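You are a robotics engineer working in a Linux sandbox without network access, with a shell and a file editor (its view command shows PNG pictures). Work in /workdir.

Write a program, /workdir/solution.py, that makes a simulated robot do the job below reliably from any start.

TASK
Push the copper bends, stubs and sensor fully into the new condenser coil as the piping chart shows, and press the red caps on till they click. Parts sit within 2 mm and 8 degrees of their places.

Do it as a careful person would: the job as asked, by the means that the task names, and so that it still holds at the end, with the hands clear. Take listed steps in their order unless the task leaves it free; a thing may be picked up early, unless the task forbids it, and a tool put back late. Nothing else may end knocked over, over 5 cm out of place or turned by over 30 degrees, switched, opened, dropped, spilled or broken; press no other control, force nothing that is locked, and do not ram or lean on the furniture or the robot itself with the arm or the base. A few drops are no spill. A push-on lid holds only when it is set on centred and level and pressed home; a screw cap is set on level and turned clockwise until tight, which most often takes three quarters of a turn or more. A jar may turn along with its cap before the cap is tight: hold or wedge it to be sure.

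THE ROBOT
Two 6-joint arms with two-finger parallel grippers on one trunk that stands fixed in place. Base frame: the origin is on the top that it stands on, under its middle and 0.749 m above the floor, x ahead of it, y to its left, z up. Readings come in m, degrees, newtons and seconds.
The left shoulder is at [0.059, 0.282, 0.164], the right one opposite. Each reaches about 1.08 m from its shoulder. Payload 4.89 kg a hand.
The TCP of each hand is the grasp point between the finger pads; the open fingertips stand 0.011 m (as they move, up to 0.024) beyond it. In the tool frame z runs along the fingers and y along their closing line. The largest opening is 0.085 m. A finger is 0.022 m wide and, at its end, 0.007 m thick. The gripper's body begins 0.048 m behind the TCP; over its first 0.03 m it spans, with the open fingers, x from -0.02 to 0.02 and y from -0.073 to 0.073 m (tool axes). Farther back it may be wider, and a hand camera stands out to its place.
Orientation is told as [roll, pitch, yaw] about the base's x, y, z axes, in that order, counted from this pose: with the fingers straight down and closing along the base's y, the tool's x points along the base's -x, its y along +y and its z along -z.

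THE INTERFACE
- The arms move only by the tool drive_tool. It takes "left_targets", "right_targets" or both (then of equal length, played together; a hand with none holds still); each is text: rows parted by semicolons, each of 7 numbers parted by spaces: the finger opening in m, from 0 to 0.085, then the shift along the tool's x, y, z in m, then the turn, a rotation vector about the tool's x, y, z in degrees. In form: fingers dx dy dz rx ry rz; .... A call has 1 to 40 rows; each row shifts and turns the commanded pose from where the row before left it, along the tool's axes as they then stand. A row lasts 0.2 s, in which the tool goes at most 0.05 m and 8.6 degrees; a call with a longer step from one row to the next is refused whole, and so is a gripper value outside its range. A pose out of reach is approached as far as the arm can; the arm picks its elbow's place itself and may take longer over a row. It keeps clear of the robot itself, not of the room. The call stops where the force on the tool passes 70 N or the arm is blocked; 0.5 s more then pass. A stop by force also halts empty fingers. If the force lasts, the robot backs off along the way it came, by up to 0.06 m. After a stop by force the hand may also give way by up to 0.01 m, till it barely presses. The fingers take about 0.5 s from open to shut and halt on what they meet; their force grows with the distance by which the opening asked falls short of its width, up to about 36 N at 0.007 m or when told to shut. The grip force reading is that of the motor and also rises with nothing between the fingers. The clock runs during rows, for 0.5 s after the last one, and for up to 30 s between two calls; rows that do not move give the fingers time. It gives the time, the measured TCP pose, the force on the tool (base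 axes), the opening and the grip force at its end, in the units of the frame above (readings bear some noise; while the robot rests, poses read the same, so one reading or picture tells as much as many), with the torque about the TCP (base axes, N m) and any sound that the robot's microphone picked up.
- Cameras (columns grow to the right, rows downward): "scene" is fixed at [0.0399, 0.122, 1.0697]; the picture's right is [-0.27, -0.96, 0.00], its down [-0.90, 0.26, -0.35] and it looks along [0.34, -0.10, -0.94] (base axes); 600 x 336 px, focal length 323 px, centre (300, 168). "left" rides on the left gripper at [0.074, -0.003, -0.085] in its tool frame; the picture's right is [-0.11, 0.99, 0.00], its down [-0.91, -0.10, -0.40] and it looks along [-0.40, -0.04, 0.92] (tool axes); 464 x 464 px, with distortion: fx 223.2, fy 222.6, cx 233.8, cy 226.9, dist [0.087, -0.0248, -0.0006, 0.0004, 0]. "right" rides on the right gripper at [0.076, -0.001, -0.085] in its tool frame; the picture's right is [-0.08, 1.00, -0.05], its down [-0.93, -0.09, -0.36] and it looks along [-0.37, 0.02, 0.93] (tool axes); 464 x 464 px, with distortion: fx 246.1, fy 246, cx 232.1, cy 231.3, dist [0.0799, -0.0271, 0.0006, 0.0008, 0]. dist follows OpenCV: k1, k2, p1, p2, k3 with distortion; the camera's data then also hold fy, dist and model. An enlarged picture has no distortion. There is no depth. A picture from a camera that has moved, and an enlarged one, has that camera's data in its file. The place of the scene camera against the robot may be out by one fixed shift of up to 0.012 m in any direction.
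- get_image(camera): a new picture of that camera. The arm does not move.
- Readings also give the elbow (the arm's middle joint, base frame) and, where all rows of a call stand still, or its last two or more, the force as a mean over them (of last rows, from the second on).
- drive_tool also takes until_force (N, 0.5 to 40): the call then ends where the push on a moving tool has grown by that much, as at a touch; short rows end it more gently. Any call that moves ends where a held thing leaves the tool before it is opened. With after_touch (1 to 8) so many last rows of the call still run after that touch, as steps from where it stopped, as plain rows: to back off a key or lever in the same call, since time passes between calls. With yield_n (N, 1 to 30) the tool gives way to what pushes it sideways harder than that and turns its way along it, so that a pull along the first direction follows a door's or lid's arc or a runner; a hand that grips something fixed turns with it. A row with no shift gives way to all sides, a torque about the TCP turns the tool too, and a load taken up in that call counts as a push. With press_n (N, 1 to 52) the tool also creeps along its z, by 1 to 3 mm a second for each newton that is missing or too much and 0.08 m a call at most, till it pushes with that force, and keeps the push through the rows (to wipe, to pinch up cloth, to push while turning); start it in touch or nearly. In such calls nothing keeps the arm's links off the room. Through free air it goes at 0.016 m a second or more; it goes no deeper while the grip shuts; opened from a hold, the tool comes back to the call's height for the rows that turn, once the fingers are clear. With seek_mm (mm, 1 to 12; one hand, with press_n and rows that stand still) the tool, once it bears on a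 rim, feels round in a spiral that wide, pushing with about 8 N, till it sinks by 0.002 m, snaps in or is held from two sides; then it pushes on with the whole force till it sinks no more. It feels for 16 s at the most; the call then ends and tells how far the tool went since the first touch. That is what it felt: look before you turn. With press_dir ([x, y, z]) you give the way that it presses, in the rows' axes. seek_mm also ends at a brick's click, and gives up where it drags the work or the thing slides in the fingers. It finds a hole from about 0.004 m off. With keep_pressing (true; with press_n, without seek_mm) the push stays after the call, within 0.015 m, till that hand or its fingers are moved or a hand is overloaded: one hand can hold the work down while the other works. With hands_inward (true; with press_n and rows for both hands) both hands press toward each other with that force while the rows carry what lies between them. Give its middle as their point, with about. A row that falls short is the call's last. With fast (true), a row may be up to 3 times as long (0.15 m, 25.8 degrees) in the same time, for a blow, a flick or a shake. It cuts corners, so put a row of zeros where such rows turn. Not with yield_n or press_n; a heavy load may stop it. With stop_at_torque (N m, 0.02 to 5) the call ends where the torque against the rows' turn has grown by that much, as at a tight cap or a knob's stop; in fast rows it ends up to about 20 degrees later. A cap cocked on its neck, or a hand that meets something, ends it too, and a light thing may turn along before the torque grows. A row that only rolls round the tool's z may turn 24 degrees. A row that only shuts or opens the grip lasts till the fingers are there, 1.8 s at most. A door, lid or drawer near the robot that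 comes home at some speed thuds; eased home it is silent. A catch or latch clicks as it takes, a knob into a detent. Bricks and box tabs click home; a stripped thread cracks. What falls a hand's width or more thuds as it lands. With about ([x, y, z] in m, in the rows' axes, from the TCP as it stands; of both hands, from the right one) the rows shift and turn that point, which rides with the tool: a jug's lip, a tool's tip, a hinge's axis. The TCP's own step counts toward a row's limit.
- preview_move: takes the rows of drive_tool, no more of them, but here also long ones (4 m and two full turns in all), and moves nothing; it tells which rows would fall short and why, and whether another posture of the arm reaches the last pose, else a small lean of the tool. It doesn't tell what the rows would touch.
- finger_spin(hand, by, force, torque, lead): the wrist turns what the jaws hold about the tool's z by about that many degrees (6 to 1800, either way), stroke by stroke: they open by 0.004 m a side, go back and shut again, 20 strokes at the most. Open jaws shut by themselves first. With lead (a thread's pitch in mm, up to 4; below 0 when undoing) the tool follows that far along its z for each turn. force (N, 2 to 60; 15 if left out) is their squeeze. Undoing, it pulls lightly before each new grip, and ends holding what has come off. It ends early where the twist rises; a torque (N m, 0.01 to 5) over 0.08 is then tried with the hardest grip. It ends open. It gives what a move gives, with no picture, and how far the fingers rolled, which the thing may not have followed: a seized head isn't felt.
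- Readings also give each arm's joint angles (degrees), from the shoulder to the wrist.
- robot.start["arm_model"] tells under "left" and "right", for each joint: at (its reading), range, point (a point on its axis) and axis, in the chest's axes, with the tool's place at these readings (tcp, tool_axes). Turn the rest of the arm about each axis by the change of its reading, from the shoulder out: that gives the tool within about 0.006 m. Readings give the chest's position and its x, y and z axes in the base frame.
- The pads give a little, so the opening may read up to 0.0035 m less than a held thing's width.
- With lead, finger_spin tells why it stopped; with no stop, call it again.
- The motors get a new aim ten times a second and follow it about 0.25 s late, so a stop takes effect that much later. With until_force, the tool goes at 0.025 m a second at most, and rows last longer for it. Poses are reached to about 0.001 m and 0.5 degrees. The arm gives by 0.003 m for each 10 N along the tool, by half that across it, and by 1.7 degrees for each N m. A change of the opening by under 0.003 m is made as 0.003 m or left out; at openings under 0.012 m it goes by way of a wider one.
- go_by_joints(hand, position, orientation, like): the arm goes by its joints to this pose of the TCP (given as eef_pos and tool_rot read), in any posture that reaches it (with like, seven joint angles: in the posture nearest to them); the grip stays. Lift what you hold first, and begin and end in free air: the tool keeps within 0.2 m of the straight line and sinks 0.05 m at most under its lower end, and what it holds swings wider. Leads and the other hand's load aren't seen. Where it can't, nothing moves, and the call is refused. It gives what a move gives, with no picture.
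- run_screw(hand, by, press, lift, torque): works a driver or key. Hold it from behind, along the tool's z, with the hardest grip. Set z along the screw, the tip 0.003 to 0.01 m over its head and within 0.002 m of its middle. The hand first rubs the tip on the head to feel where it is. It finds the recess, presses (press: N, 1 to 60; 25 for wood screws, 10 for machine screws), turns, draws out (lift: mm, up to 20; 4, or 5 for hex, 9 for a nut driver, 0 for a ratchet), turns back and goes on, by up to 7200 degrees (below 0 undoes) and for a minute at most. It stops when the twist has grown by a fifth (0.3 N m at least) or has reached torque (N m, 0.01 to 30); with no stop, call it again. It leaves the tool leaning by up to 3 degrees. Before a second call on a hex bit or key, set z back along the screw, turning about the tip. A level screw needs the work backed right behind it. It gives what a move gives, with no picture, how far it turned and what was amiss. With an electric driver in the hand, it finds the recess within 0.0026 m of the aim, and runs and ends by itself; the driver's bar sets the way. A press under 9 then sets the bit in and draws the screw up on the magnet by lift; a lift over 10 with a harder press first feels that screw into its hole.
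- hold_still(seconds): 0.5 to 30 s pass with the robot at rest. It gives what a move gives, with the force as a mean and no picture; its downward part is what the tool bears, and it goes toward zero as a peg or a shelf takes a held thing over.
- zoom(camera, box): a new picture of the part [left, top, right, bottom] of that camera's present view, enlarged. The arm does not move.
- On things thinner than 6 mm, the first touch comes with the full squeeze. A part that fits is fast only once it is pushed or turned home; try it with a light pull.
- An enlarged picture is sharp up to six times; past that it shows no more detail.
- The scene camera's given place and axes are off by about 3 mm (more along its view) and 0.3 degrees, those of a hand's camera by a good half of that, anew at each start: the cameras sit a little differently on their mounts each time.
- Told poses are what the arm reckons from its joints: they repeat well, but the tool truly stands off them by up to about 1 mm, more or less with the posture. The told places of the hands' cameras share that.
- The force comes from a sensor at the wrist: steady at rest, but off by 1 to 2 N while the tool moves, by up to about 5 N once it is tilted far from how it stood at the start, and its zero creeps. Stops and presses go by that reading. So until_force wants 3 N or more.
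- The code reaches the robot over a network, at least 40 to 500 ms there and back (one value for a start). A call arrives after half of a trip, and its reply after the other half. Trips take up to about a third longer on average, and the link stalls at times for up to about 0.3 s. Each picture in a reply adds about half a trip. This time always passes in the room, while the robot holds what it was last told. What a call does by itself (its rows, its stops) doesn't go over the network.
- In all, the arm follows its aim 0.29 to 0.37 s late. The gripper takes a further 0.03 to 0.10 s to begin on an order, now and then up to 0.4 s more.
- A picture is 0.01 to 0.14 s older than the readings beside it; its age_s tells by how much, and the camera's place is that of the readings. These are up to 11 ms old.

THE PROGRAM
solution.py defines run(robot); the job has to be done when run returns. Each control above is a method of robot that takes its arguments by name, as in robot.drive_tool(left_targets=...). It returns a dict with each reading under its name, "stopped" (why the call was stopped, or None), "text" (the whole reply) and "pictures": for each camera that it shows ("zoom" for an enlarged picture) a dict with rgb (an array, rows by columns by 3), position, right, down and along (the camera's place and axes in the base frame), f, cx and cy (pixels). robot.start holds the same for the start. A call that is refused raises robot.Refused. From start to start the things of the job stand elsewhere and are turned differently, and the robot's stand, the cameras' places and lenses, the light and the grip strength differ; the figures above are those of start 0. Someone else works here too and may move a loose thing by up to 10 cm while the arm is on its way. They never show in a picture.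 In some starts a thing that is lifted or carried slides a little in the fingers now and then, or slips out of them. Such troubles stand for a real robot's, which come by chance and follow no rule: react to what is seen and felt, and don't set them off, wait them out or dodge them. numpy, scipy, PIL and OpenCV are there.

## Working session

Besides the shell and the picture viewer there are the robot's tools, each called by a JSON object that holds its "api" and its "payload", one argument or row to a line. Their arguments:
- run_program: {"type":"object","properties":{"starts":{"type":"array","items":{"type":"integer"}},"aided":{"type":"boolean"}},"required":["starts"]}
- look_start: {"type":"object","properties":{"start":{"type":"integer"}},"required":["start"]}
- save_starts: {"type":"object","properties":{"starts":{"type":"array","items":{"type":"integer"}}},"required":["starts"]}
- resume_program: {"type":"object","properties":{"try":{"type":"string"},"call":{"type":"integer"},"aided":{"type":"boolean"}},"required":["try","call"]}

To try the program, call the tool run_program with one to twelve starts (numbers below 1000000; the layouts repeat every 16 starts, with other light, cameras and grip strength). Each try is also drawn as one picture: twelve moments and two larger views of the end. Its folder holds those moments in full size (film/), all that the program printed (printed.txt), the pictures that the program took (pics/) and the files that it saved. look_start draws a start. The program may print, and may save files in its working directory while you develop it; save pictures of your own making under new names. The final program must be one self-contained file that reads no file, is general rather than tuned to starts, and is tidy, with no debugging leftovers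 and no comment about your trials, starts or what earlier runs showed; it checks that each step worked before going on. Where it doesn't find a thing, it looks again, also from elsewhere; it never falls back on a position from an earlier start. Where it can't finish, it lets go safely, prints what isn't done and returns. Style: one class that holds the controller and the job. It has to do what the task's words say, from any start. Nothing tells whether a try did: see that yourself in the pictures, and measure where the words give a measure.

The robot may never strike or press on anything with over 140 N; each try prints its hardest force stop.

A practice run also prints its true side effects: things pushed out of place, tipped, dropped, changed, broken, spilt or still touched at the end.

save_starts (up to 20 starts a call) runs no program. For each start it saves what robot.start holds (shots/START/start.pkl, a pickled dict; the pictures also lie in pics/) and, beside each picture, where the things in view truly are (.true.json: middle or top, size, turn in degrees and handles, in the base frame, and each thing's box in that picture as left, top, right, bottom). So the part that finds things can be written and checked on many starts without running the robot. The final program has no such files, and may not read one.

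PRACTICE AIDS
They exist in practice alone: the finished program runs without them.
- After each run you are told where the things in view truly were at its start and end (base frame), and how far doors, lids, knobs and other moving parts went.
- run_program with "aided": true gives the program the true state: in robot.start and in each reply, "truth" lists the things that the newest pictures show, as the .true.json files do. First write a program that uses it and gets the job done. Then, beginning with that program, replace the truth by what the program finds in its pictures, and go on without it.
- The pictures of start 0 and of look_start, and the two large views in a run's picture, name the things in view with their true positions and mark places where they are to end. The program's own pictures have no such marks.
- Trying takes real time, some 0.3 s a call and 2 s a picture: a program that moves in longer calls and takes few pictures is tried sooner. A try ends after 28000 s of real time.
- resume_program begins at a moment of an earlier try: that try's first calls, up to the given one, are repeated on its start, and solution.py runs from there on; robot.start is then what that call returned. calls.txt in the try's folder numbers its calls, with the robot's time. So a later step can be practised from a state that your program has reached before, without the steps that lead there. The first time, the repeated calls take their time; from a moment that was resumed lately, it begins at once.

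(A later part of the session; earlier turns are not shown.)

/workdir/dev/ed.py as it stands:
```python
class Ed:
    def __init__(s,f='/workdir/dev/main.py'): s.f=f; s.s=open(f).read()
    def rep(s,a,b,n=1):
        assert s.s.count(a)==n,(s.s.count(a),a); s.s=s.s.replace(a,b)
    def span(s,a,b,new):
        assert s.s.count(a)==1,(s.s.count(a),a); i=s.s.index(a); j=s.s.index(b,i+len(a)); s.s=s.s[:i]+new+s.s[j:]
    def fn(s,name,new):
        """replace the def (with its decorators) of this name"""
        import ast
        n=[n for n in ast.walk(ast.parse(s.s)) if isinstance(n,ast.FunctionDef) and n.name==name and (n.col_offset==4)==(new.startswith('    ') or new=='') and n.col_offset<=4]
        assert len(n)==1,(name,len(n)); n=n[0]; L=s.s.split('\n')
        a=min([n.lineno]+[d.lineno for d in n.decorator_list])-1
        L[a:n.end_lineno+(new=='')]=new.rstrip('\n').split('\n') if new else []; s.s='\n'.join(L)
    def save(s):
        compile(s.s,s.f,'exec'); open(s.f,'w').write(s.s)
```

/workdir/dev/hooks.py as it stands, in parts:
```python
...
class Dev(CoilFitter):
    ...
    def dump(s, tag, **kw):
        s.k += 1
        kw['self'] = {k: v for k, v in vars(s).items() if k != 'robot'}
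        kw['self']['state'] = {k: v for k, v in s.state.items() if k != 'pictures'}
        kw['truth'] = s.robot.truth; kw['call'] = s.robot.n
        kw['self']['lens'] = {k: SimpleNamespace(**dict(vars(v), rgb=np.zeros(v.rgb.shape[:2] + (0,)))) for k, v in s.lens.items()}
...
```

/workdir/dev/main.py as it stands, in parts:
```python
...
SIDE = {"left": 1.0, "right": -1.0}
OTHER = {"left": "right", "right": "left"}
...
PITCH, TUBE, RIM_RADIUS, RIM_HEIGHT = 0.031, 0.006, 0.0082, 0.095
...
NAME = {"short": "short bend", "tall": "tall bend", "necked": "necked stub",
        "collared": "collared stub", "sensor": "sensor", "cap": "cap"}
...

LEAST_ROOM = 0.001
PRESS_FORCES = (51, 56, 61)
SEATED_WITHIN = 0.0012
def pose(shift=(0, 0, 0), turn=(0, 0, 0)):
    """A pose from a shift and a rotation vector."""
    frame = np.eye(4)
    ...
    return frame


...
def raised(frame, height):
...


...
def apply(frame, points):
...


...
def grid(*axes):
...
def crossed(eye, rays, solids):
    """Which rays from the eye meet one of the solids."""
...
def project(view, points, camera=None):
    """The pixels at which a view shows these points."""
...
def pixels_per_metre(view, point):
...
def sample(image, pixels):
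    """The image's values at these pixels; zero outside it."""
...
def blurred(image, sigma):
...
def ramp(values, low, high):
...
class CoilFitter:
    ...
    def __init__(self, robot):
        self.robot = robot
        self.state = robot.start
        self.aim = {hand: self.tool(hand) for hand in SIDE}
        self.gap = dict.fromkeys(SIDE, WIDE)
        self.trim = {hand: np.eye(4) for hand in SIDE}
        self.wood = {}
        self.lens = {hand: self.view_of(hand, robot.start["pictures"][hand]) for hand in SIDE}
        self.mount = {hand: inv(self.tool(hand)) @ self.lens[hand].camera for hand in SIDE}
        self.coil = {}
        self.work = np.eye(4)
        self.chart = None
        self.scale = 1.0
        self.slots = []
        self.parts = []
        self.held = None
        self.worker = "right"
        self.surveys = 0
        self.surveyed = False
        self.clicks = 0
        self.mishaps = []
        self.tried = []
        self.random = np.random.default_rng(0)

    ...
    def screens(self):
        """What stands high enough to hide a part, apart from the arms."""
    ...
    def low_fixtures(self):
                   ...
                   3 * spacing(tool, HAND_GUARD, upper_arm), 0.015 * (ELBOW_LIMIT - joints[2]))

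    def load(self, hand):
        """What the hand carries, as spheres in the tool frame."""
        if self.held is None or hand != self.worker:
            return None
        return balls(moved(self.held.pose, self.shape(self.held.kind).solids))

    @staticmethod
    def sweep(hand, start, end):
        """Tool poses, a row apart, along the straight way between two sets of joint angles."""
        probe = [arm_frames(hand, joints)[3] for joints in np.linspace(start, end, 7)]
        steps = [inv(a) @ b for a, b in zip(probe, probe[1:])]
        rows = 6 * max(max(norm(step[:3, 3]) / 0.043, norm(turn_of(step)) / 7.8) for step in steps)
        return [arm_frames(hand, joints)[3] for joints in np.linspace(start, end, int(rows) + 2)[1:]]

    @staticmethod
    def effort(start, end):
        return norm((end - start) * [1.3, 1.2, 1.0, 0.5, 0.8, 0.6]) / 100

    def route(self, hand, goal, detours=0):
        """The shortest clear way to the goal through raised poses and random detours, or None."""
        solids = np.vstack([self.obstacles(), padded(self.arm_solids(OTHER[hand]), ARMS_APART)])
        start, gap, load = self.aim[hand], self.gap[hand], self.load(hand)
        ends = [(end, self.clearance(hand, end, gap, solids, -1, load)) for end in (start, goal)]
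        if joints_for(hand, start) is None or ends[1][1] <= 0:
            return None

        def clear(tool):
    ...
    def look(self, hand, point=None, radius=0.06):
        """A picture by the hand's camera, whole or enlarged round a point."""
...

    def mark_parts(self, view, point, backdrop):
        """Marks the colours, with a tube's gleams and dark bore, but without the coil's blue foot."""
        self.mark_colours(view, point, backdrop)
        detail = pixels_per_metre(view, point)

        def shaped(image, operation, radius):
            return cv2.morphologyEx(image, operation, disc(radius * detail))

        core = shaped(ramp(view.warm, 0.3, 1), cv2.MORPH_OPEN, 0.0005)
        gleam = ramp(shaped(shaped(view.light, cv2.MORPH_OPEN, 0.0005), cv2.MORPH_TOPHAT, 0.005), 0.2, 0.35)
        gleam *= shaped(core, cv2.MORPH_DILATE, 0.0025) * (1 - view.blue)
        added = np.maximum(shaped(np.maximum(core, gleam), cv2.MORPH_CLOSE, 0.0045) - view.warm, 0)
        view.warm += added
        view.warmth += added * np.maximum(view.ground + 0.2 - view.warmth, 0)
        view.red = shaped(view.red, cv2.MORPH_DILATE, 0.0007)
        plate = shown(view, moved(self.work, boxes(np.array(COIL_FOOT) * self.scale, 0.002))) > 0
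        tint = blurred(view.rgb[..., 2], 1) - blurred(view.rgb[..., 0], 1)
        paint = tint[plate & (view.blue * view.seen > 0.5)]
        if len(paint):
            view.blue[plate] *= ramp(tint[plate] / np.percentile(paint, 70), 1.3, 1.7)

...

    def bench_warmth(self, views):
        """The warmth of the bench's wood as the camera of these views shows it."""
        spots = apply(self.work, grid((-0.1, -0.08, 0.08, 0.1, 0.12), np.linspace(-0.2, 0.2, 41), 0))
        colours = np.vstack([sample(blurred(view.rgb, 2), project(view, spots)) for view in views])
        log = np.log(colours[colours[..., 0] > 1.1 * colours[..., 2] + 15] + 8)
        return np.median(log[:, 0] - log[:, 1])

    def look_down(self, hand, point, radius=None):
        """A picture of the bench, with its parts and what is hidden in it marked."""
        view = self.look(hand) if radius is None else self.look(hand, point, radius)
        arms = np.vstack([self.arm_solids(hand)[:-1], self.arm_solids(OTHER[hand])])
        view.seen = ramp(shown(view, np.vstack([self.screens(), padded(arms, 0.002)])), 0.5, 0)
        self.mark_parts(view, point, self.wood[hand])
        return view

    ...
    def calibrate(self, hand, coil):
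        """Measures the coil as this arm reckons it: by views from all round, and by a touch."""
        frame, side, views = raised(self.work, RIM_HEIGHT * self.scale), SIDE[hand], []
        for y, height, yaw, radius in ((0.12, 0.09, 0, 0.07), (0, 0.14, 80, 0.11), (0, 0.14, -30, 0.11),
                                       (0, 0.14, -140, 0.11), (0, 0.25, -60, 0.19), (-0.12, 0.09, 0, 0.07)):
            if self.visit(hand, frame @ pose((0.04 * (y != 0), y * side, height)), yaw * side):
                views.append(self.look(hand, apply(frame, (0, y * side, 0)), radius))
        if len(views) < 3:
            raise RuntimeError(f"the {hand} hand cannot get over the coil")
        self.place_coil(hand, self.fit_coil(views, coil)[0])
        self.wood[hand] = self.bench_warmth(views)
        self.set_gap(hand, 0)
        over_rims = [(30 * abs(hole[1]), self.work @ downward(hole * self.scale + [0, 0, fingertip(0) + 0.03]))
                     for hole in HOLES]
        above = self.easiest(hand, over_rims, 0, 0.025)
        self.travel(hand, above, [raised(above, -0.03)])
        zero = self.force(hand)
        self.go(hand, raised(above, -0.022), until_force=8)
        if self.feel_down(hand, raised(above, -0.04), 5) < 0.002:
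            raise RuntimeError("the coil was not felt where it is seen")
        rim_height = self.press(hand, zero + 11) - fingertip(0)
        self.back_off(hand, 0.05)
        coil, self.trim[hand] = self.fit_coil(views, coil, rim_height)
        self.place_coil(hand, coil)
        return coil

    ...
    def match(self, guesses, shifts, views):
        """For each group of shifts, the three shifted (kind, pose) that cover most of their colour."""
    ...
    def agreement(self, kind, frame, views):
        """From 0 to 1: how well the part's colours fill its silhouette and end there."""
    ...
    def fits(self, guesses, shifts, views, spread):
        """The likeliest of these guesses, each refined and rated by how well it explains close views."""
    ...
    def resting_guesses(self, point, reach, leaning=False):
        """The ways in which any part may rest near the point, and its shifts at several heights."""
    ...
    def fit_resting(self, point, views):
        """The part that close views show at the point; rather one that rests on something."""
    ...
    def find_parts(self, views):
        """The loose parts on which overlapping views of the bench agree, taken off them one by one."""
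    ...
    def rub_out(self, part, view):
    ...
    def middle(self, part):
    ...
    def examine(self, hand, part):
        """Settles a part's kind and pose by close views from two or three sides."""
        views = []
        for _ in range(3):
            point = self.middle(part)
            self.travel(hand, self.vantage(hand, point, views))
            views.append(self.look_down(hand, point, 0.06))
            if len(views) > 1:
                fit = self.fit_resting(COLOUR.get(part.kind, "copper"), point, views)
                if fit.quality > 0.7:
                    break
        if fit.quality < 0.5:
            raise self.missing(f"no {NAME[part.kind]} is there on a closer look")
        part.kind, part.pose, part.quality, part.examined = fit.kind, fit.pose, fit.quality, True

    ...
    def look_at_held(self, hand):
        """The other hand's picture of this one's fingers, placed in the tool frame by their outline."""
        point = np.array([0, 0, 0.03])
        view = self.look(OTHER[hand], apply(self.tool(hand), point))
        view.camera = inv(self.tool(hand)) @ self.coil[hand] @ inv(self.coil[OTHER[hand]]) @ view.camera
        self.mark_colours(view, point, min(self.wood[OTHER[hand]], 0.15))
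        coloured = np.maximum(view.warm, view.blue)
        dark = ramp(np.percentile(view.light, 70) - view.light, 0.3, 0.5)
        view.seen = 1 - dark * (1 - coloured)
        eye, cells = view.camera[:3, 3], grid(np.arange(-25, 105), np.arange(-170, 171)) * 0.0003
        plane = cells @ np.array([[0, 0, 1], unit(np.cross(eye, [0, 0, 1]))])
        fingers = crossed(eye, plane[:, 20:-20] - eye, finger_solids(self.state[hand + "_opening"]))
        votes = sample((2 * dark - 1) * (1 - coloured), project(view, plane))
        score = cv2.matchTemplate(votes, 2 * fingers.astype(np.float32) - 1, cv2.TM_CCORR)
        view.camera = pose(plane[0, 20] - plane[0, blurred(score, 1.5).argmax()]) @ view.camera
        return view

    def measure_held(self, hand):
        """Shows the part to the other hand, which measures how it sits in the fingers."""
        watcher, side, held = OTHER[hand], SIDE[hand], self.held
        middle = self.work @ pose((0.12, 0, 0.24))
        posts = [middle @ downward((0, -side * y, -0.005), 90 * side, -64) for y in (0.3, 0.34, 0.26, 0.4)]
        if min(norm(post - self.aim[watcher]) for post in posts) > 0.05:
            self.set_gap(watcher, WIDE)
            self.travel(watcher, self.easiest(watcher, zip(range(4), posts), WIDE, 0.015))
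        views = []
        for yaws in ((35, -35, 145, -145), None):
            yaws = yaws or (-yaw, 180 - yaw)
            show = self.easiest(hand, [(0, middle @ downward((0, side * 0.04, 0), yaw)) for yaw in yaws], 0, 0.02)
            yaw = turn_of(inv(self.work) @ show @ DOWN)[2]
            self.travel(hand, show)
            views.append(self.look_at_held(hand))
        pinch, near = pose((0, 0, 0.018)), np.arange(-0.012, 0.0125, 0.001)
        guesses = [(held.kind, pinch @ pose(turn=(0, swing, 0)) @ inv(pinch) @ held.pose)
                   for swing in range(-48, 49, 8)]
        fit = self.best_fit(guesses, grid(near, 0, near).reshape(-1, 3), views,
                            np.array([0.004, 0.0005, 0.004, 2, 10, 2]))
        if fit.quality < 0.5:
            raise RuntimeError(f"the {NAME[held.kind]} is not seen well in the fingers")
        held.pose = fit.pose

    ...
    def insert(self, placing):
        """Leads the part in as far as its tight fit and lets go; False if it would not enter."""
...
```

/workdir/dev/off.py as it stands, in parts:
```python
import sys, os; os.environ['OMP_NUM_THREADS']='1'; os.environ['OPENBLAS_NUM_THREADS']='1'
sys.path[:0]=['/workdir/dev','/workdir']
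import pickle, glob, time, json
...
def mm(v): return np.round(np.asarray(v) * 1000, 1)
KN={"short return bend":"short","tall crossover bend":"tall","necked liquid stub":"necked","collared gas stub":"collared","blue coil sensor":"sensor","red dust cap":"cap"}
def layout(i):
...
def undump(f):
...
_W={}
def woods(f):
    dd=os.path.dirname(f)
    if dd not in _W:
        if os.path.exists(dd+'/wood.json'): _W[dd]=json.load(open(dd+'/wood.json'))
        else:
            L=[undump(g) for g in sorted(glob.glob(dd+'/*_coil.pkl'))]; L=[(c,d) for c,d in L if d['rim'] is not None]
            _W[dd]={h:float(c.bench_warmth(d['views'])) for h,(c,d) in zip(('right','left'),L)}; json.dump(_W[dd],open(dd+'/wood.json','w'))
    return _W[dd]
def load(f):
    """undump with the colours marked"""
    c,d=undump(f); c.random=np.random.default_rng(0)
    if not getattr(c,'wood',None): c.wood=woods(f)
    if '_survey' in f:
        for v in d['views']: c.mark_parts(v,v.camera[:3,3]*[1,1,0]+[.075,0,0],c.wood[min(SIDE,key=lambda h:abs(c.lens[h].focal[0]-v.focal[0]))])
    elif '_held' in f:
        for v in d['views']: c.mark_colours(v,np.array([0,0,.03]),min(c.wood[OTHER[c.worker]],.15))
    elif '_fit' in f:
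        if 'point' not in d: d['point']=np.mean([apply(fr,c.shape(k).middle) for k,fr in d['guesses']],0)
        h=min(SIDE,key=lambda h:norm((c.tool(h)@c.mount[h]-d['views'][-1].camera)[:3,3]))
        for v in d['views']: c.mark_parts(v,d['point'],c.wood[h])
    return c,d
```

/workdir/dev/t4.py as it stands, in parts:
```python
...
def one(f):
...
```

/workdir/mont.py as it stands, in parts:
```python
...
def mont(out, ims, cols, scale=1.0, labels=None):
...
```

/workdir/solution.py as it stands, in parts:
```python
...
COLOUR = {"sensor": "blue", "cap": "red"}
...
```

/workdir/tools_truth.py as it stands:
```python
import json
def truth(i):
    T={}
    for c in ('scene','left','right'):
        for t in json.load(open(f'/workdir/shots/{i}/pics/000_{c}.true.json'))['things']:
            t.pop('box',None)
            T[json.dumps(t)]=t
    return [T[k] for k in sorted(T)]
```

```bash
cd /workdir/dev && cat > /tmp/e.py <<'EOF'
import sys; sys.path.insert(0,'/workdir/dev')
from ed import Ed
e=Ed()
e.rep('''        self.wood = {}
''','''        self.balance = {}
''')
e.rep('''LEAST_ROOM = 0.001
''','''# Pictures are balanced to show the bench's wood in this colour. Warmth is the log of red over green.
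WOOD, WOOD_WARMTH = np.array([1.105, 1.0, 0.69]), 0.1

LEAST_ROOM = 0.001
''')
e.fn('mark_colours','''    @staticmethod
    def mark_colours(view, point, balance):
        """Maps copper, red and blue things that are about as far off as the point."""
        detail = pixels_per_metre(view, point)
        log = np.log(blurred(view.rgb * balance, 0.7 if detail < 1500 else 1.2) + 8)
        view.warmth, yellow = log[..., 0] - log[..., 1], log[..., 1] - log[..., 2]
        window = np.ones((int(0.012 * detail) * 2 + 1,) * 2, np.uint8)
        ground = cv2.morphologyEx(cv2.medianBlur(view.warmth, 5), cv2.MORPH_OPEN, window)
        view.ground, view.light = np.maximum(ground, WOOD_WARMTH), log.mean(2)
        view.warm = ramp(view.warmth - view.ground, 0.04, 0.14)
        view.red = ramp(view.warmth - 1.5 * yellow, 0.1, 0.35)
        view.blue = ramp(-view.warmth - yellow, 0.05, 0.35)
''')
e.rep('''    def mark_parts(self, view, point, backdrop):''','''    def mark_parts(self, view, point, balance):''')
e.rep('''        self.mark_colours(view, point, backdrop)''','''        self.mark_colours(view, point, balance)''')
e.fn('bench_warmth','''    def white_balance(self, views):
        """The gains that take out the colour cast of these views, judged by the wood round the coil."""
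        spots = apply(self.work, grid((-0.1, -0.08, 0.08, 0.1, 0.12), np.linspace(-0.2, 0.2, 41), 0))
        colours = []
        for view in views:
            eye = view.camera[:3, 3]
            free = ~crossed(eye, spots - eye, np.vstack([self.screens(), self.low_fixtures()]))
            colours.extend(sample(blurred(view.rgb, 2), project(view, spots))[free])
        wood = np.median([colour / colour[1] for colour in colours if colour[1] > 40] + [WOOD], 0)
        return WOOD / wood
''')
e.rep('''        self.mark_parts(view, point, self.wood[hand])''','''        self.mark_parts(view, point, self.balance[hand, "whole" if radius is None else "zoom"])''')
e.rep('''        frame, side, views = raised(self.work, RIM_HEIGHT * self.scale), SIDE[hand], []
''','''        frame, side, views, wide = raised(self.work, RIM_HEIGHT * self.scale), SIDE[hand], [], []
''')
e.rep('''                views.append(self.look(hand, apply(frame, (0, y * side, 0)), radius))
''','''                views.append(self.look(hand, apply(frame, (0, y * side, 0)), radius))
                wide += [self.look(hand)] if len(views) == 3 else []
''')
e.rep('''        self.wood[hand] = self.bench_warmth(views)
''','''        self.balance[hand, "zoom"] = self.white_balance(views)
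        self.balance[hand, "whole"] = self.white_balance(wide)
''')
e.rep('''self.mark_colours(view, point, min(self.wood[OTHER[hand]], 0.15))''','''self.mark_colours(view, point, self.balance[OTHER[hand], "zoom"])''')
e.rep('''self.fit_resting(COLOUR.get(part.kind, "copper"), point, views)''','''self.fit_resting(point, views)''')
e.span('''        pinch, near = pose((0, 0, 0.018))''','''        if fit.quality < 0.5:
            raise RuntimeError(f"the {NAME[held.kind]} is not seen well''','''        fit = self.fit_held(views)
''')
e.rep('''    def measure_held(self, hand):''','''    def fit_held(self, views):
        """The part in the fingers, which may have slid and swung between the pads."""
        pinch, near = pose((0, 0, 0.018)), np.arange(-0.012, 0.0125, 0.001)
        guesses = [(self.held.kind, pinch @ pose(turn=(0, swing, 0)) @ inv(pinch) @ self.held.pose)
                   for swing in range(-48, 49, 8)]
        found = self.fits(guesses, grid(near, 0, near).reshape(1, -1, 3), views,
                          (0.004, 0.0005, 0.004, 2, 10, 2))
        return max(found, key=lambda fit: fit.quality)

    def measure_held(self, hand):''')
e.save()
e=Ed('/workdir/dev/off.py')
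e.span('_W={}','def load(f)','''_W={}
def balances(f):
    dd=os.path.dirname(f)
    if dd not in _W:
        if os.path.exists(dd+'/bal.pk'): _W[dd]=pickle.load(open(dd+'/bal.pk','rb'))
        else:
            L=[undump(g) for g in sorted(glob.glob(dd+'/*_coil.pkl'))]; L=[(c,d) for c,d in L if d['rim'] is not None]
            B={(h,'zoom'):c.white_balance(d['views']) for h,(c,d) in zip(('right','left'),L)}
            c,d=undump(sorted(glob.glob(dd+'/*_survey.pkl'))[0])
            for h in SIDE: B[h,'whole']=c.white_balance([v for v in d['views'] if abs(c.lens[h].focal[0]-v.focal[0])<.01][:1])
            _W[dd]=B; pickle.dump(B,open(dd+'/bal.tmp%d'%os.getpid(),'wb')); os.rename(dd+'/bal.tmp%d'%os.getpid(),dd+'/bal.pk')
    return _W[dd]
''')
e.rep("if not getattr(c,'wood',None): c.wood=woods(f)","if not getattr(c,'balance',None): c.balance=balances(f)")
e.rep("c.wood[min(SIDE,key=lambda h:abs(c.lens[h].focal[0]-v.focal[0]))]","c.balance[min(SIDE,key=lambda h:abs(c.lens[h].focal[0]-v.focal[0])),'whole']")
e.rep("min(c.wood[OTHER[c.worker]],.15)","c.balance[OTHER[c.worker],'zoom']")
e.rep("c.wood[h]","c.balance[h,'zoom']")
e.save()
EOF
python3 /tmp/e.py && cat > w1.py <<'EOF'
from off import *
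for d in sorted(glob.glob('../runs/01[24]_*')):
    if glob.glob(d+'/*_survey.pkl'):
        B=balances(d+'/x'); print(d[8:],' '.join(f'{k[0][0]}{k[1][0]} {v[0]:.2f} {v[2]:.2f}' for k,v in B.items()))
EOF
python3 w1.py
```

```text
012_start1 rz 0.95 1.08 lz 0.94 1.05 lw 1.00 1.01 rw 0.94 0.96
012_start12 rz 0.99 1.31 lz 1.02 1.29 lw 1.03 1.20 rw 0.93 1.27
012_start2 rz 0.89 0.97 lz 0.93 0.94 lw 1.00 1.03 rw 0.96 1.07
012_start4 rz 0.88 1.33 lz 0.84 1.27 lw 1.01 1.30 rw 0.93 1.43
012_start5 rz 1.06 1.18 lz 1.12 1.10 lw 0.96 0.96 rw 1.02 1.07
012_start6 rz 0.94 0.94 lz 0.93 0.94 lw 0.81 0.84 rw 0.88 0.87
012_start7 rz 0.92 0.90 lz 0.93 0.90 lw 0.90 0.79 rw 0.84 0.90
012_start8 rz 0.96 0.96 lz 0.90 1.03 lw 0.91 0.99 rw 0.93 0.87
014_start13 rz 1.05 0.97 lz 1.05 0.99 lw 0.99 1.03 rw 0.98 0.97
014_start14 rz 1.08 1.07 lz 1.07 1.06 lw 1.02 0.98 rw 0.96 0.97
014_start16 rz 1.09 1.13 lz 1.05 1.14 lw 0.95 0.93 rw 1.14 1.09
014_start17 rz 1.02 0.91 lz 1.01 0.91 lw 0.94 0.91 rw 1.02 0.93
014_start18 rz 0.97 0.89 lz 0.97 0.88 lw 0.88 0.95 rw 0.85 0.87
014_start20 rz 1.09 0.94 lz 1.03 0.95 lw 1.00 0.94 rw 0.95 0.97
014_start21 rz 0.95 0.98 lz 0.93 1.00 lw 0.95 1.02 rw 0.99 1.03
014_start22 rz 1.04 1.01 lz 1.02 1.00 lw 1.01 0.94 rw 1.04 1.03
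014_start23 rz 1.06 1.13 lz 1.01 1.13 lw 0.93 1.11 rw 0.91 1.04
014_start26 rz 0.93 1.02 lz 0.94 1.00 lw 0.79 0.90 rw 0.76 0.91
014_start27 rz 0.97 0.98 lz 0.98 0.97 lw 0.95 0.99 rw 0.96 1.08
014_start31 rz 0.99 1.21 lz 1.08 1.15 lw 1.13 0.95 rw 1.02 1.12
```

```bash
cd /workdir/dev && cat > w1.py <<'EOF'
from off import *
ims=[];lab=[]
for r in ('012_start4','012_start12','014_start26','012_start7'):
    c,d=load(sorted(glob.glob(f'../runs/{r}/*_survey.pkl'))[0]); v=d['views'][0]
    b=c.balance[min(SIDE,key=lambda h:abs(c.lens[h].focal[0]-v.focal[0])),'whole']
    ims+=[v.rgb[...,::-1].copy(),np.clip(v.rgb*b,0,255).astype(np.uint8)[...,::-1].copy(),(np.dstack([v.blue,v.warm,v.red*v.warm])*200+(1-v.seen[...,None])*55).astype(np.uint8)]; lab+=[r]*3
mont('../pics/a.png',[cv2.resize(i,(300,300),interpolation=cv2.INTER_AREA) for i in ims],6,labels=lab)
EOF
python3 w1.py
```

```text
(no output)
```

View /workdir/pics/a.png

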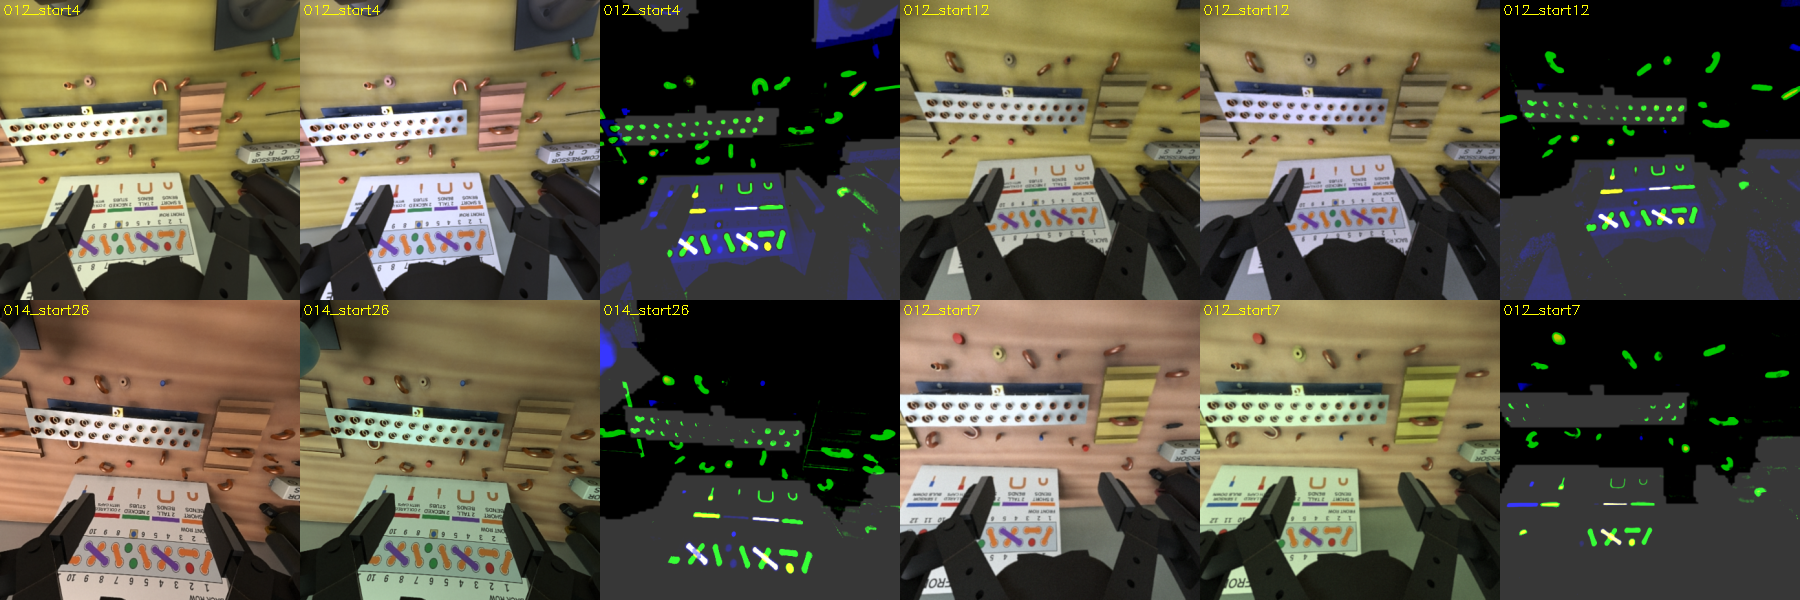

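```bash
cd /workdir/dev && rm ../runs/*/bal.pk; cat > /tmp/e.py <<'EOF'
import sys; sys.path.insert(0,'/workdir/dev')
from ed import Ed
e=Ed()
e.s=e.s.replace('self.balance','self.wood').replace('self.white_balance','self.bench_warmth')
e.rep('''# Pictures are balanced to show the bench's wood in this colour. Warmth is the log of red over green.
WOOD, WOOD_WARMTH = np.array([1.105, 1.0, 0.69]), 0.1

''','')
e.fn('mark_colours','''    @staticmethod
    def mark_colours(view, point, backdrop):
        """Maps copper, red and blue things about as far off as the point. Warmth is red over green."""
        detail = pixels_per_metre(view, point)
        log = np.log(blurred(view.rgb, 0.7 if detail < 1500 else 1.2) + 8)
        view.warmth, yellow = log[..., 0] - log[..., 1], log[..., 1] - log[..., 2]
        window = np.ones((int(0.012 * detail) * 2 + 1,) * 2, np.uint8)
        ground = cv2.morphologyEx(cv2.medianBlur(view.warmth, 5), cv2.MORPH_OPEN, window)
        view.ground, view.light = np.maximum(ground, backdrop), log.mean(2)
        view.warm = ramp(view.warmth - view.ground, 0.04, 0.14)
        view.red = ramp(view.warmth - 1.5 * yellow, 0.1, 0.35)
        view.blue = ramp(-view.warmth - yellow, 0.05, 0.35)
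''')
e.rep('''    def mark_parts(self, view, point, balance):''','''    def mark_parts(self, view, point, backdrop):''')
e.rep('''        self.mark_colours(view, point, balance)''','''        self.mark_colours(view, point, backdrop)''')
e.fn('white_balance','''    def bench_warmth(self, views):
        """The warmth of the wood round the coil. It differs by camera, and between whole and enlarged views."""
        spots = apply(self.work, grid((-0.1, -0.08, 0.08, 0.1, 0.12), np.linspace(-0.2, 0.2, 41), 0))
        colours = np.vstack([sample(blurred(view.rgb, 2), project(view, spots)) for view in views])
        log = np.log(colours[colours[..., 0] > 1.1 * colours[..., 2] + 15] + 8)
        return np.median(log[:, 0] - log[:, 1]) if len(log) else 0.15
''')
e.rep('''self.mark_colours(view, point, self.wood[OTHER[hand], "zoom"])''','''self.mark_colours(view, point, min(self.wood[OTHER[hand], "zoom"], 0.15))''')
e.save()
e=Ed('/workdir/dev/off.py')
e.s=e.s.replace('white_balance','bench_warmth').replace('c.balance','c.wood').replace("'balance'","'wood'")
e.rep("c.wood[OTHER[c.worker],'zoom']","min(c.wood[OTHER[c.worker],'zoom'],.15)")
e.save()
EOF
python3 /tmp/e.py; time python3 t4.py '014_*' '012_*'
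```

```text
13: n21/17 lo 0.63 +sensor 0.43 [ -41. -172.]
14: n24/16 lo 0.59 +sensor 0.37 [ -42. -201.]; +collared 0.64 [ 42. -52.]
16: n22/17 lo 0.66 +sensor 0.42 [ -28. -194.]; MISS sensor [57. 76.]
17: n22/17 lo 0.57 short->short 0.61 e10
18: n23/16 lo 0.56 +sensor 0.54 [-124. -179.]; +necked 0.42 [-76.  37.]; short->necked 0.56 e14
20: n22/17 lo 0.64 
21: n21/16 lo 0.63 short->short 0.84 e17; +sensor 0.68 [-111.  145.]
22: n19/17 lo 0.53 +tall 0.56 [-115. -243.]; MISS short [-118. -266.]; MISS short [-103. -220.]
23: n22/17 lo 0.58 
26: n22/17 lo 0.51 collared->necked 0.55 e5; +necked 0.50 [  56. -163.]; short->necked(lying) 0.60 e13; collared->necked 0.58 e6
27: n21/16 lo 0.60 +cap 0.74 [  83. -132.]
31: n20/17 lo 0.54 tall->tall 0.54 e9
1: n21/17 lo 0.57 short->short 0.63 e9
12: n19/17 lo 0.64 MISS sensor [ 69. 151.]
2: n22/16 lo 0.65 +sensor 0.68 [-124. -178.]
4: n25/17 lo 0.50 collared->necked(lying) 0.50 e8; +sensor 0.40 [ -25. -211.]; +sensor 0.32 [  27. -213.]; +necked 0.37 [-106.  -26.]
5: n21/16 lo 0.62 +necked 0.47 [-195. -471.]; short->collared(lying) 0.77 e11; +sensor 0.60 [-109.  142.]; cap->cap(lying) 0.62 e8
6: n21/17 lo 0.51 cap->cap(lying) 0.62 e9
7: n22/17 lo 0.62 collared->necked 0.62 e5; collared->necked 0.66 e6
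8: n20/17 lo 0.59 
real	2m47.602s
user	5m19.653s
sys	0m1.004s
```

```bash
cd /workdir/dev && python3 show2.py 14:16:57:76 12:12:69:151 14:22:-115:-243 14:18:-76:37 14:26:56:-163
```

```text
(no output)
```

View /workdir/pics/a.png

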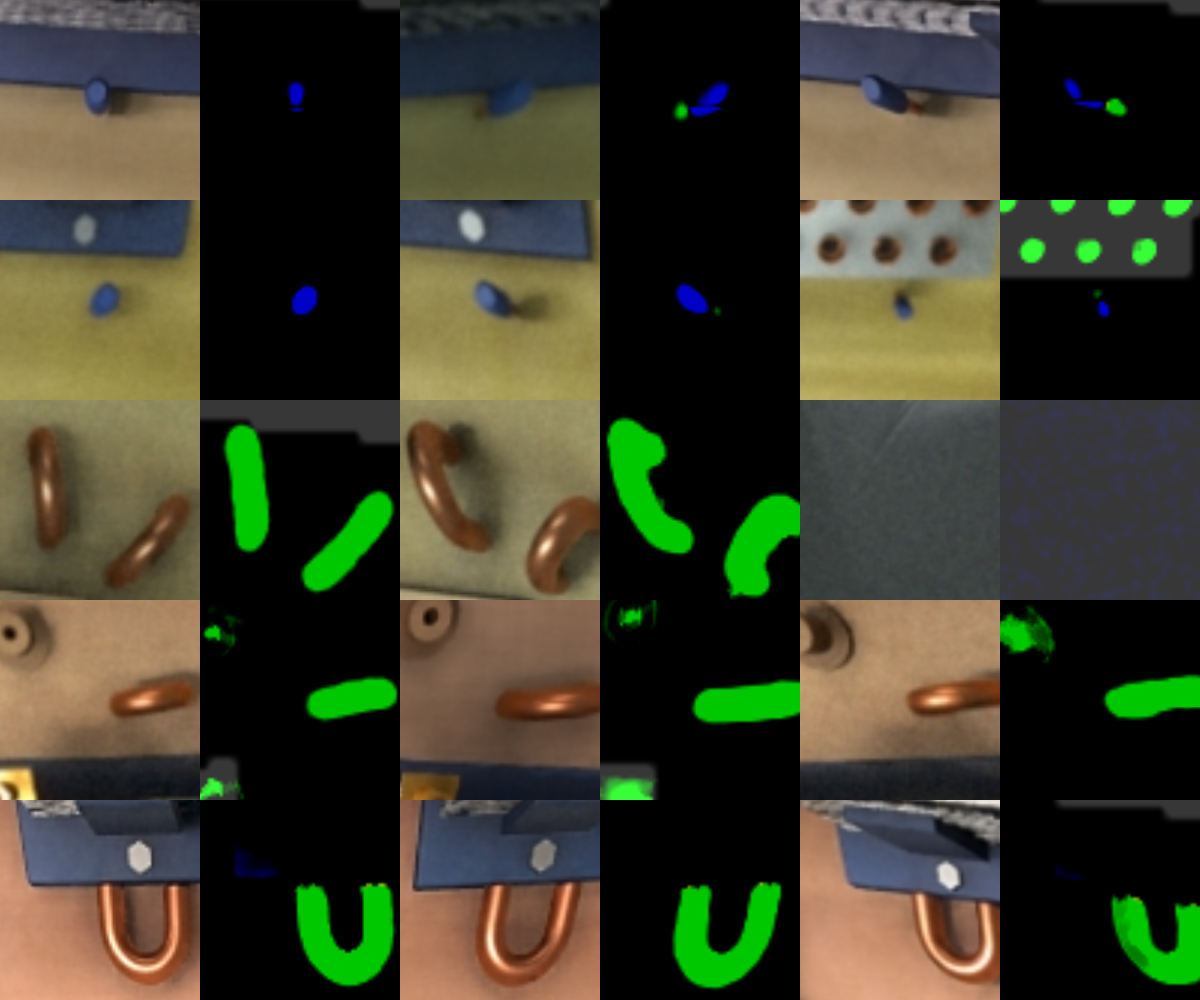

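```bash
cd /workdir/dev && cat > w1.py <<'EOF'
from off import *
for a in sys.argv[1:]:
    run,s,x,y=a.split(':'); c,d=load(sorted(glob.glob(f'../runs/{int(run):03d}_start{s}/*_survey.pkl'))[0])
    p=apply(c.work,(float(x)/1000,float(y)/1000,.018)); print(a,mm(p),[(KN[t['name']],mm(t['centre']),t['yaw'],t['tilt']) for t in layout(int(s)) if norm(t['centre']-p)<.05])
    old=c.sight
    def sight(point,views):
        if norm(point-p)>.09: return None
        r=old(point,views); print('   seed',mm(point),r and (r.kind,mm(c.middle(r)),round(float(r.quality),2)),[int(sample(v.seen,project(v,point[None]))[0]>.5) for v in views]); return r
    c.sight=sight; c.find_parts(d['views'])
EOF
python3 w1.py 14:16:57:76 12:12:69:151 14:22:-115:-243 14:18:-76:37
```

```text
14:16:57:76 [378.7  61.3   9.6] [('sensor', array([379.,  61.,  12.]), 63.0, 0)]
   seed [381.7  61.2   9.6] None [1, 1, 1, 1, 1, 0, 1, 1, 0, 1, 0, 0]
   seed [381.7  61.2   9.6] None [1, 1, 1, 1, 1, 0, 1, 1, 0, 1, 0, 0]
   seed [381.7  61.2   9.6] None [1, 1, 1, 1, 1, 0, 1, 1, 0, 1, 0, 0]
12:12:69:151 [416.8  79.8   9. ] [('sensor', array([417.,  80.,  11.]), 62.0, 0)]
   seed [416.8  79.8   9. ] None [1, 1, 1, 1, 1, 1, 1, 1, 0, 1, 0, 0]
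   seed [416.8  79.8   9. ] None [1, 1, 1, 1, 1, 1, 1, 1, 0, 1, 0, 0]
   seed [416.8  79.8   9. ] None [1, 1, 1, 1, 1, 1, 1, 1, 0, 1, 0, 0]
14:22:-115:-243 [ 179.1 -267.1   10.6] [('short', array([ 173., -290.,   11.]), -171.0, 0), ('short', array([ 194., -246.,   11.]), 135.0, 0)]
   seed [ 174.4 -289.7   10.6] ('tall', array([ 178.9, -267.2,   14.5]), 0.56) [0, 0, 0, 0, 0, 0, 1, 0, 0, 1, 0, 0]
   seed [ 195.  -243.9   10.6] None [1, 0, 0, 0, 0, 0, 1, 0, 0, 1, 0, 0]
14:18:-76:37 [277.6   0.5  14.1] [('short', array([276.,  25.,  15.]), 100.0, 0)]
   seed [250.3 -33.9  14.1] ('necked', array([277.3,   0.6,   2. ]), 0.42) [1, 0, 0, 1, 0, 0, 1, 0, 0, 0, 0, 0]
   seed [277.4  24.5  14.1] ('necked', array([272.9,  38. ,  17.8]), 0.56) [1, 0, 0, 1, 0, 0, 1, 0, 0, 0, 0, 0]
   seed [250.3 -33.9  14.1] None [1, 0, 0, 1, 0, 0, 1, 0, 0, 0, 0, 0]
   seed [250.3 -33.9  14.1] None [1, 0, 0, 1, 0, 0, 1, 0, 0, 0, 0, 0]
```

```bash
cd /workdir/dev && cat > /tmp/e.py <<'EOF'
import sys; sys.path.insert(0,'/workdir/dev')
from ed import Ed
e=Ed()
e.fn('sight','''    def sight(self, point, views):
        """The part that the nearest of these distant views show at or beside the point, or None."""
        views = [view for view in views if sample(view.seen, project(view, point[None]))[0] > 0.5]
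        views = sorted(views, key=lambda view: norm(view.camera[:3, 3] - point))[:4]
        guesses, shifts = self.resting_guesses(point, 0.036)
        shifts = shifts.reshape(1, -1, 3) * np.array([[[0.3, 0.3, 1]], [[1, 1, 1]]])
        best, most = None, 0.25
        for kind, frame in self.match(guesses, shifts, views) if views else []:
            quality = self.agreement(kind, frame, views)
            part = SimpleNamespace(kind=kind, pose=frame, quality=quality, examined=False)
            merit = quality - 6 * norm((self.middle(part) - point)[:2])
            if merit > most:
                best, most = part, merit
        return best
''')
e.fn('find_parts','''    def find_parts(self, views):
        """The loose parts on which overlapping views of the bench agree, taken off them one by one."""
        space = apply(self.work, grid(np.arange(-0.33, 0.385, 0.003), np.arange(-0.62, 0.6, 0.003),
                                      (0.008, 0.018, 0.03, 0.042, 0.054)))
        pixels = [project(view, space) for view in views]
        count = np.maximum(sum(sample(view.seen, where) for view, where in zip(views, pixels)), 1.4)
        parts, searched = [], set()
        for _ in range(3):
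            votes = sum(sample(np.maximum(view.warm, view.blue) * view.seen, where)
                        for view, where in zip(views, pixels))
            solid = cv2.dilate(((votes / count).max(2) > 0.6).astype(np.uint8), np.ones((3, 3)))
            _, _, stats, middles = cv2.connectedComponentsWithStats(solid)
            spots = {(round(row), round(column), 1)
                     for column, row in middles[(stats[:, 4] > 12) & (stats[:, 2:4].max(1) < 60)]}
            for spot in sorted(spots - searched):
                part = self.sight(space[spot], views)
                if part and all(norm(self.middle(part) - self.middle(other)) > 0.014 for other in parts):
                    parts.append(part)
                    for view in views:
                        self.rub_out(part, view)
            searched |= spots
        return parts
''')
e.save()
EOF
python3 /tmp/e.py; time python3 t4.py '014_*' '012_*'; time python3 t3.py '014_*' '012_*' > /tmp/t3_new.txt; cat /tmp/t3_new.txt
```

```text
13: n23/17 lo 0.62 +sensor 0.35 [ -42. -193.]
14: n24/16 lo 0.59 +sensor 0.53 [ -32. -196.]; +collared 0.65 [ 42. -52.]
16: n22/17 lo 0.38 +sensor 0.43 [ -32. -194.]
17: n22/17 lo 0.71 
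18: n24/16 lo 0.70 +sensor 0.55 [-124. -178.]; +necked 0.36 [-105.    4.]
20: n21/17 lo 0.64 short->short 0.82 e9
21: n22/16 lo 0.63 short->short 0.84 e17; +sensor 0.69 [-111.  145.]
22: n22/17 lo 0.54 
23: n23/17 lo 0.58 
26: n22/17 lo 0.52 collared->necked 0.56 e5; collared->necked 0.59 e5
27: n23/16 lo 0.61 +cap 0.74 [  82. -132.]
31: n20/17 lo 0.54 tall->tall 0.54 e9
1: n21/17 lo 0.61 
12: n21/17 lo 0.44 
2: n22/16 lo 0.66 +sensor 0.68 [-125. -178.]
4: n26/17 lo 0.52 +necked 0.36 [-106.  -27.]; +sensor 0.40 [ -29. -209.]; +collared 0.36 [-37. -22.]; +sensor 0.35 [  39. -221.]
5: n23/16 lo 0.64 +necked 0.47 [-195. -471.]; +sensor 0.61 [-109.  142.]; +sensor 0.37 [ -44. -177.]
6: n24/17 lo 0.49 +sensor 0.37 [ -28. -185.]; +necked 0.27 [ -37. -243.]
7: n23/17 lo 0.63 collared->necked 0.66 e6; +sensor 0.33 [ -28. -187.]
8: n21/17 lo 0.58 
Still running in the background as job /tmp/bash_jobs.1000/e2e511513c2f (pid 6012).
real	2m46.036s
user	5m20.744s
sys	0m0.745s
```

```bash
sleep 200; cat /tmp/t3_new.txt; cd /workdir/dev; cat mklay.py; grep -h -n "fit.*cap at" ../runs/01[24]*/log.txt | grep -v "truetilt 0$" | head; grep -l "cap.*truetilt 1[0-9][0-9]" ../runs/*/log.txt
```

```text
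012_start1/051 short 0.92 [-1.7  1.9 -0.3] 91 90 short
012_start4/147 cap 0.61 [-2.   2.8  3.3] 78 0 cap
012_start4/187 cap 0.87 [ 449.8 -245.     2.7] 0 NO TRUTH
012_start5/055 collared 0.67 [-0.2 -0.1  0.1] 1 1 collared
012_start6/039 collared 0.67 [ 0.8  1.1 -1.1] 2 0 collared
012_start6/042 sensor 0.66 [ 0.4 -0.2  0.8] 1 0 sensor
014_start14/055 cap 0.88 [ 340.3 -182.3    5.9] 1 NO TRUTH
014_start14/057 cap 0.86 [438.5 110.3   6. ] 1 NO TRUTH
014_start14/059 cap 0.87 [ 477.2 -547.8    5.8] 0 NO TRUTH
014_start26/060 necked 0.77 [ 1.8  1.8 -0.7] 1 0 necked
014_start26/062 collared 0.66 [1.5 0.1 0.1] 2 0 collared
014_start26/065 collared 0.68 [-0.8  1.1 -2. ] 2 0 collared
014_start26/084 collared 0.49 [-7.   4.7 16.3] 135 0 cap
014_start31/044 cap 0.87 [436.3  11.5   6.2] 1 NO TRUTH
cap 76 [0.61  0.85  0.87  0.905 0.93 ]
collared 50 [0.49  0.67  0.815 0.88  0.94 ]
necked 53 [0.76  0.782 0.87  0.92  0.94 ]
none cap 47 [0.14  0.356 0.43  0.87  0.88 ]
none collared 1 [0.27 0.27 0.27 0.27 0.27]
none necked 5 [0.13  0.182 0.27  0.3   0.3  ]
none sensor 15 [0.31  0.35  0.38  0.406 0.46 ]
none tall 2 [0.06  0.101 0.265 0.429 0.47 ]
sensor 40 [0.66  0.79  0.825 0.87  0.9  ]
short 297 [0.73 0.89 0.94 0.96 0.97]
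tall 72 [0.7   0.821 0.92  0.96  0.98 ]
from off import *
out={}
for d_ in glob.glob('../runs/012_*')+['../runs/010_start0']:
    s=int(d_.split('start')[1]); f=sorted(glob.glob(d_+'/*.pkl')); c,d=undump(f[min(7,len(f)-1)])
    out[s]=dict(work=c.work,scale=c.scale,chart=c.chart,parts=[(KN[t['name']],t['centre'],t.get('yaw',0),t['tilt'],t['foot_top_z']) for t in layout(s)],plan=None)
    if c.chart is not None:
        c2,d=undump(glob.glob(d_+'/*chart.pkl')[0]); out[s]['plan']=c2.decode_chart(c2.locate_chart(d['views'][0])[1])
pickle.dump(out,open('lay.pkl','wb')); print({s:o['plan'] is not None for s,o in out.items()}, len({str(o['plan']) for o in out.values()}))
477:  fit 110 2 q 0.00 cap at [260.6 373.5  21. ] tilt 90.0
478:  fit 111 3 q 0.09 cap at [258.2 350.7  21.2] tilt 90.1
491:  fit 116 2 q 0.38 cap at [229.5 435.7   5.5] tilt 90.1
492:  fit 117 3 q 0.31 cap at [233.4 441.2   6. ] tilt 89.7
827:  fit 187 2 q 0.46 cap at [ 449.8 -247.2    9.4] tilt 89.2
828:  fit 188 3 q 0.36 cap at [ 449.1 -244.8   10.7] tilt 90.4
835:  fit 193 2 q 0.30 cap at [271.1 451.    1.3] tilt 89.0
836:  fit 194 3 q 0.30 cap at [272.4 450.1   1.2] tilt 89.9
860:  fit 200 2 q 0.36 cap at [273.2 449.4   4.6] tilt 90.0
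861:  fit 201 3 q 0.35 cap at [274.2 448.1   1. ] tilt 89.9
../runs/012_start5/log.txt
```

```bash
cd /workdir/dev; grep -n "cap.*truetilt 1[0-9][0-9]" ../runs/012_start5/log.txt | head -3; REFIT=1 python3 show.py 12:4:147 14:26:84 14:26:62 12:6:39
```

```text
388:    S 0.59 cap at [446.7  75.2  16.4] tilt 0.0 ERR [0.7 0.2 7.4] truetilt 180
412:    S 0.54 cap at [446.7  75.2  12.4] tilt 0.0 ERR [0.7 0.2 3.4] truetilt 180
```

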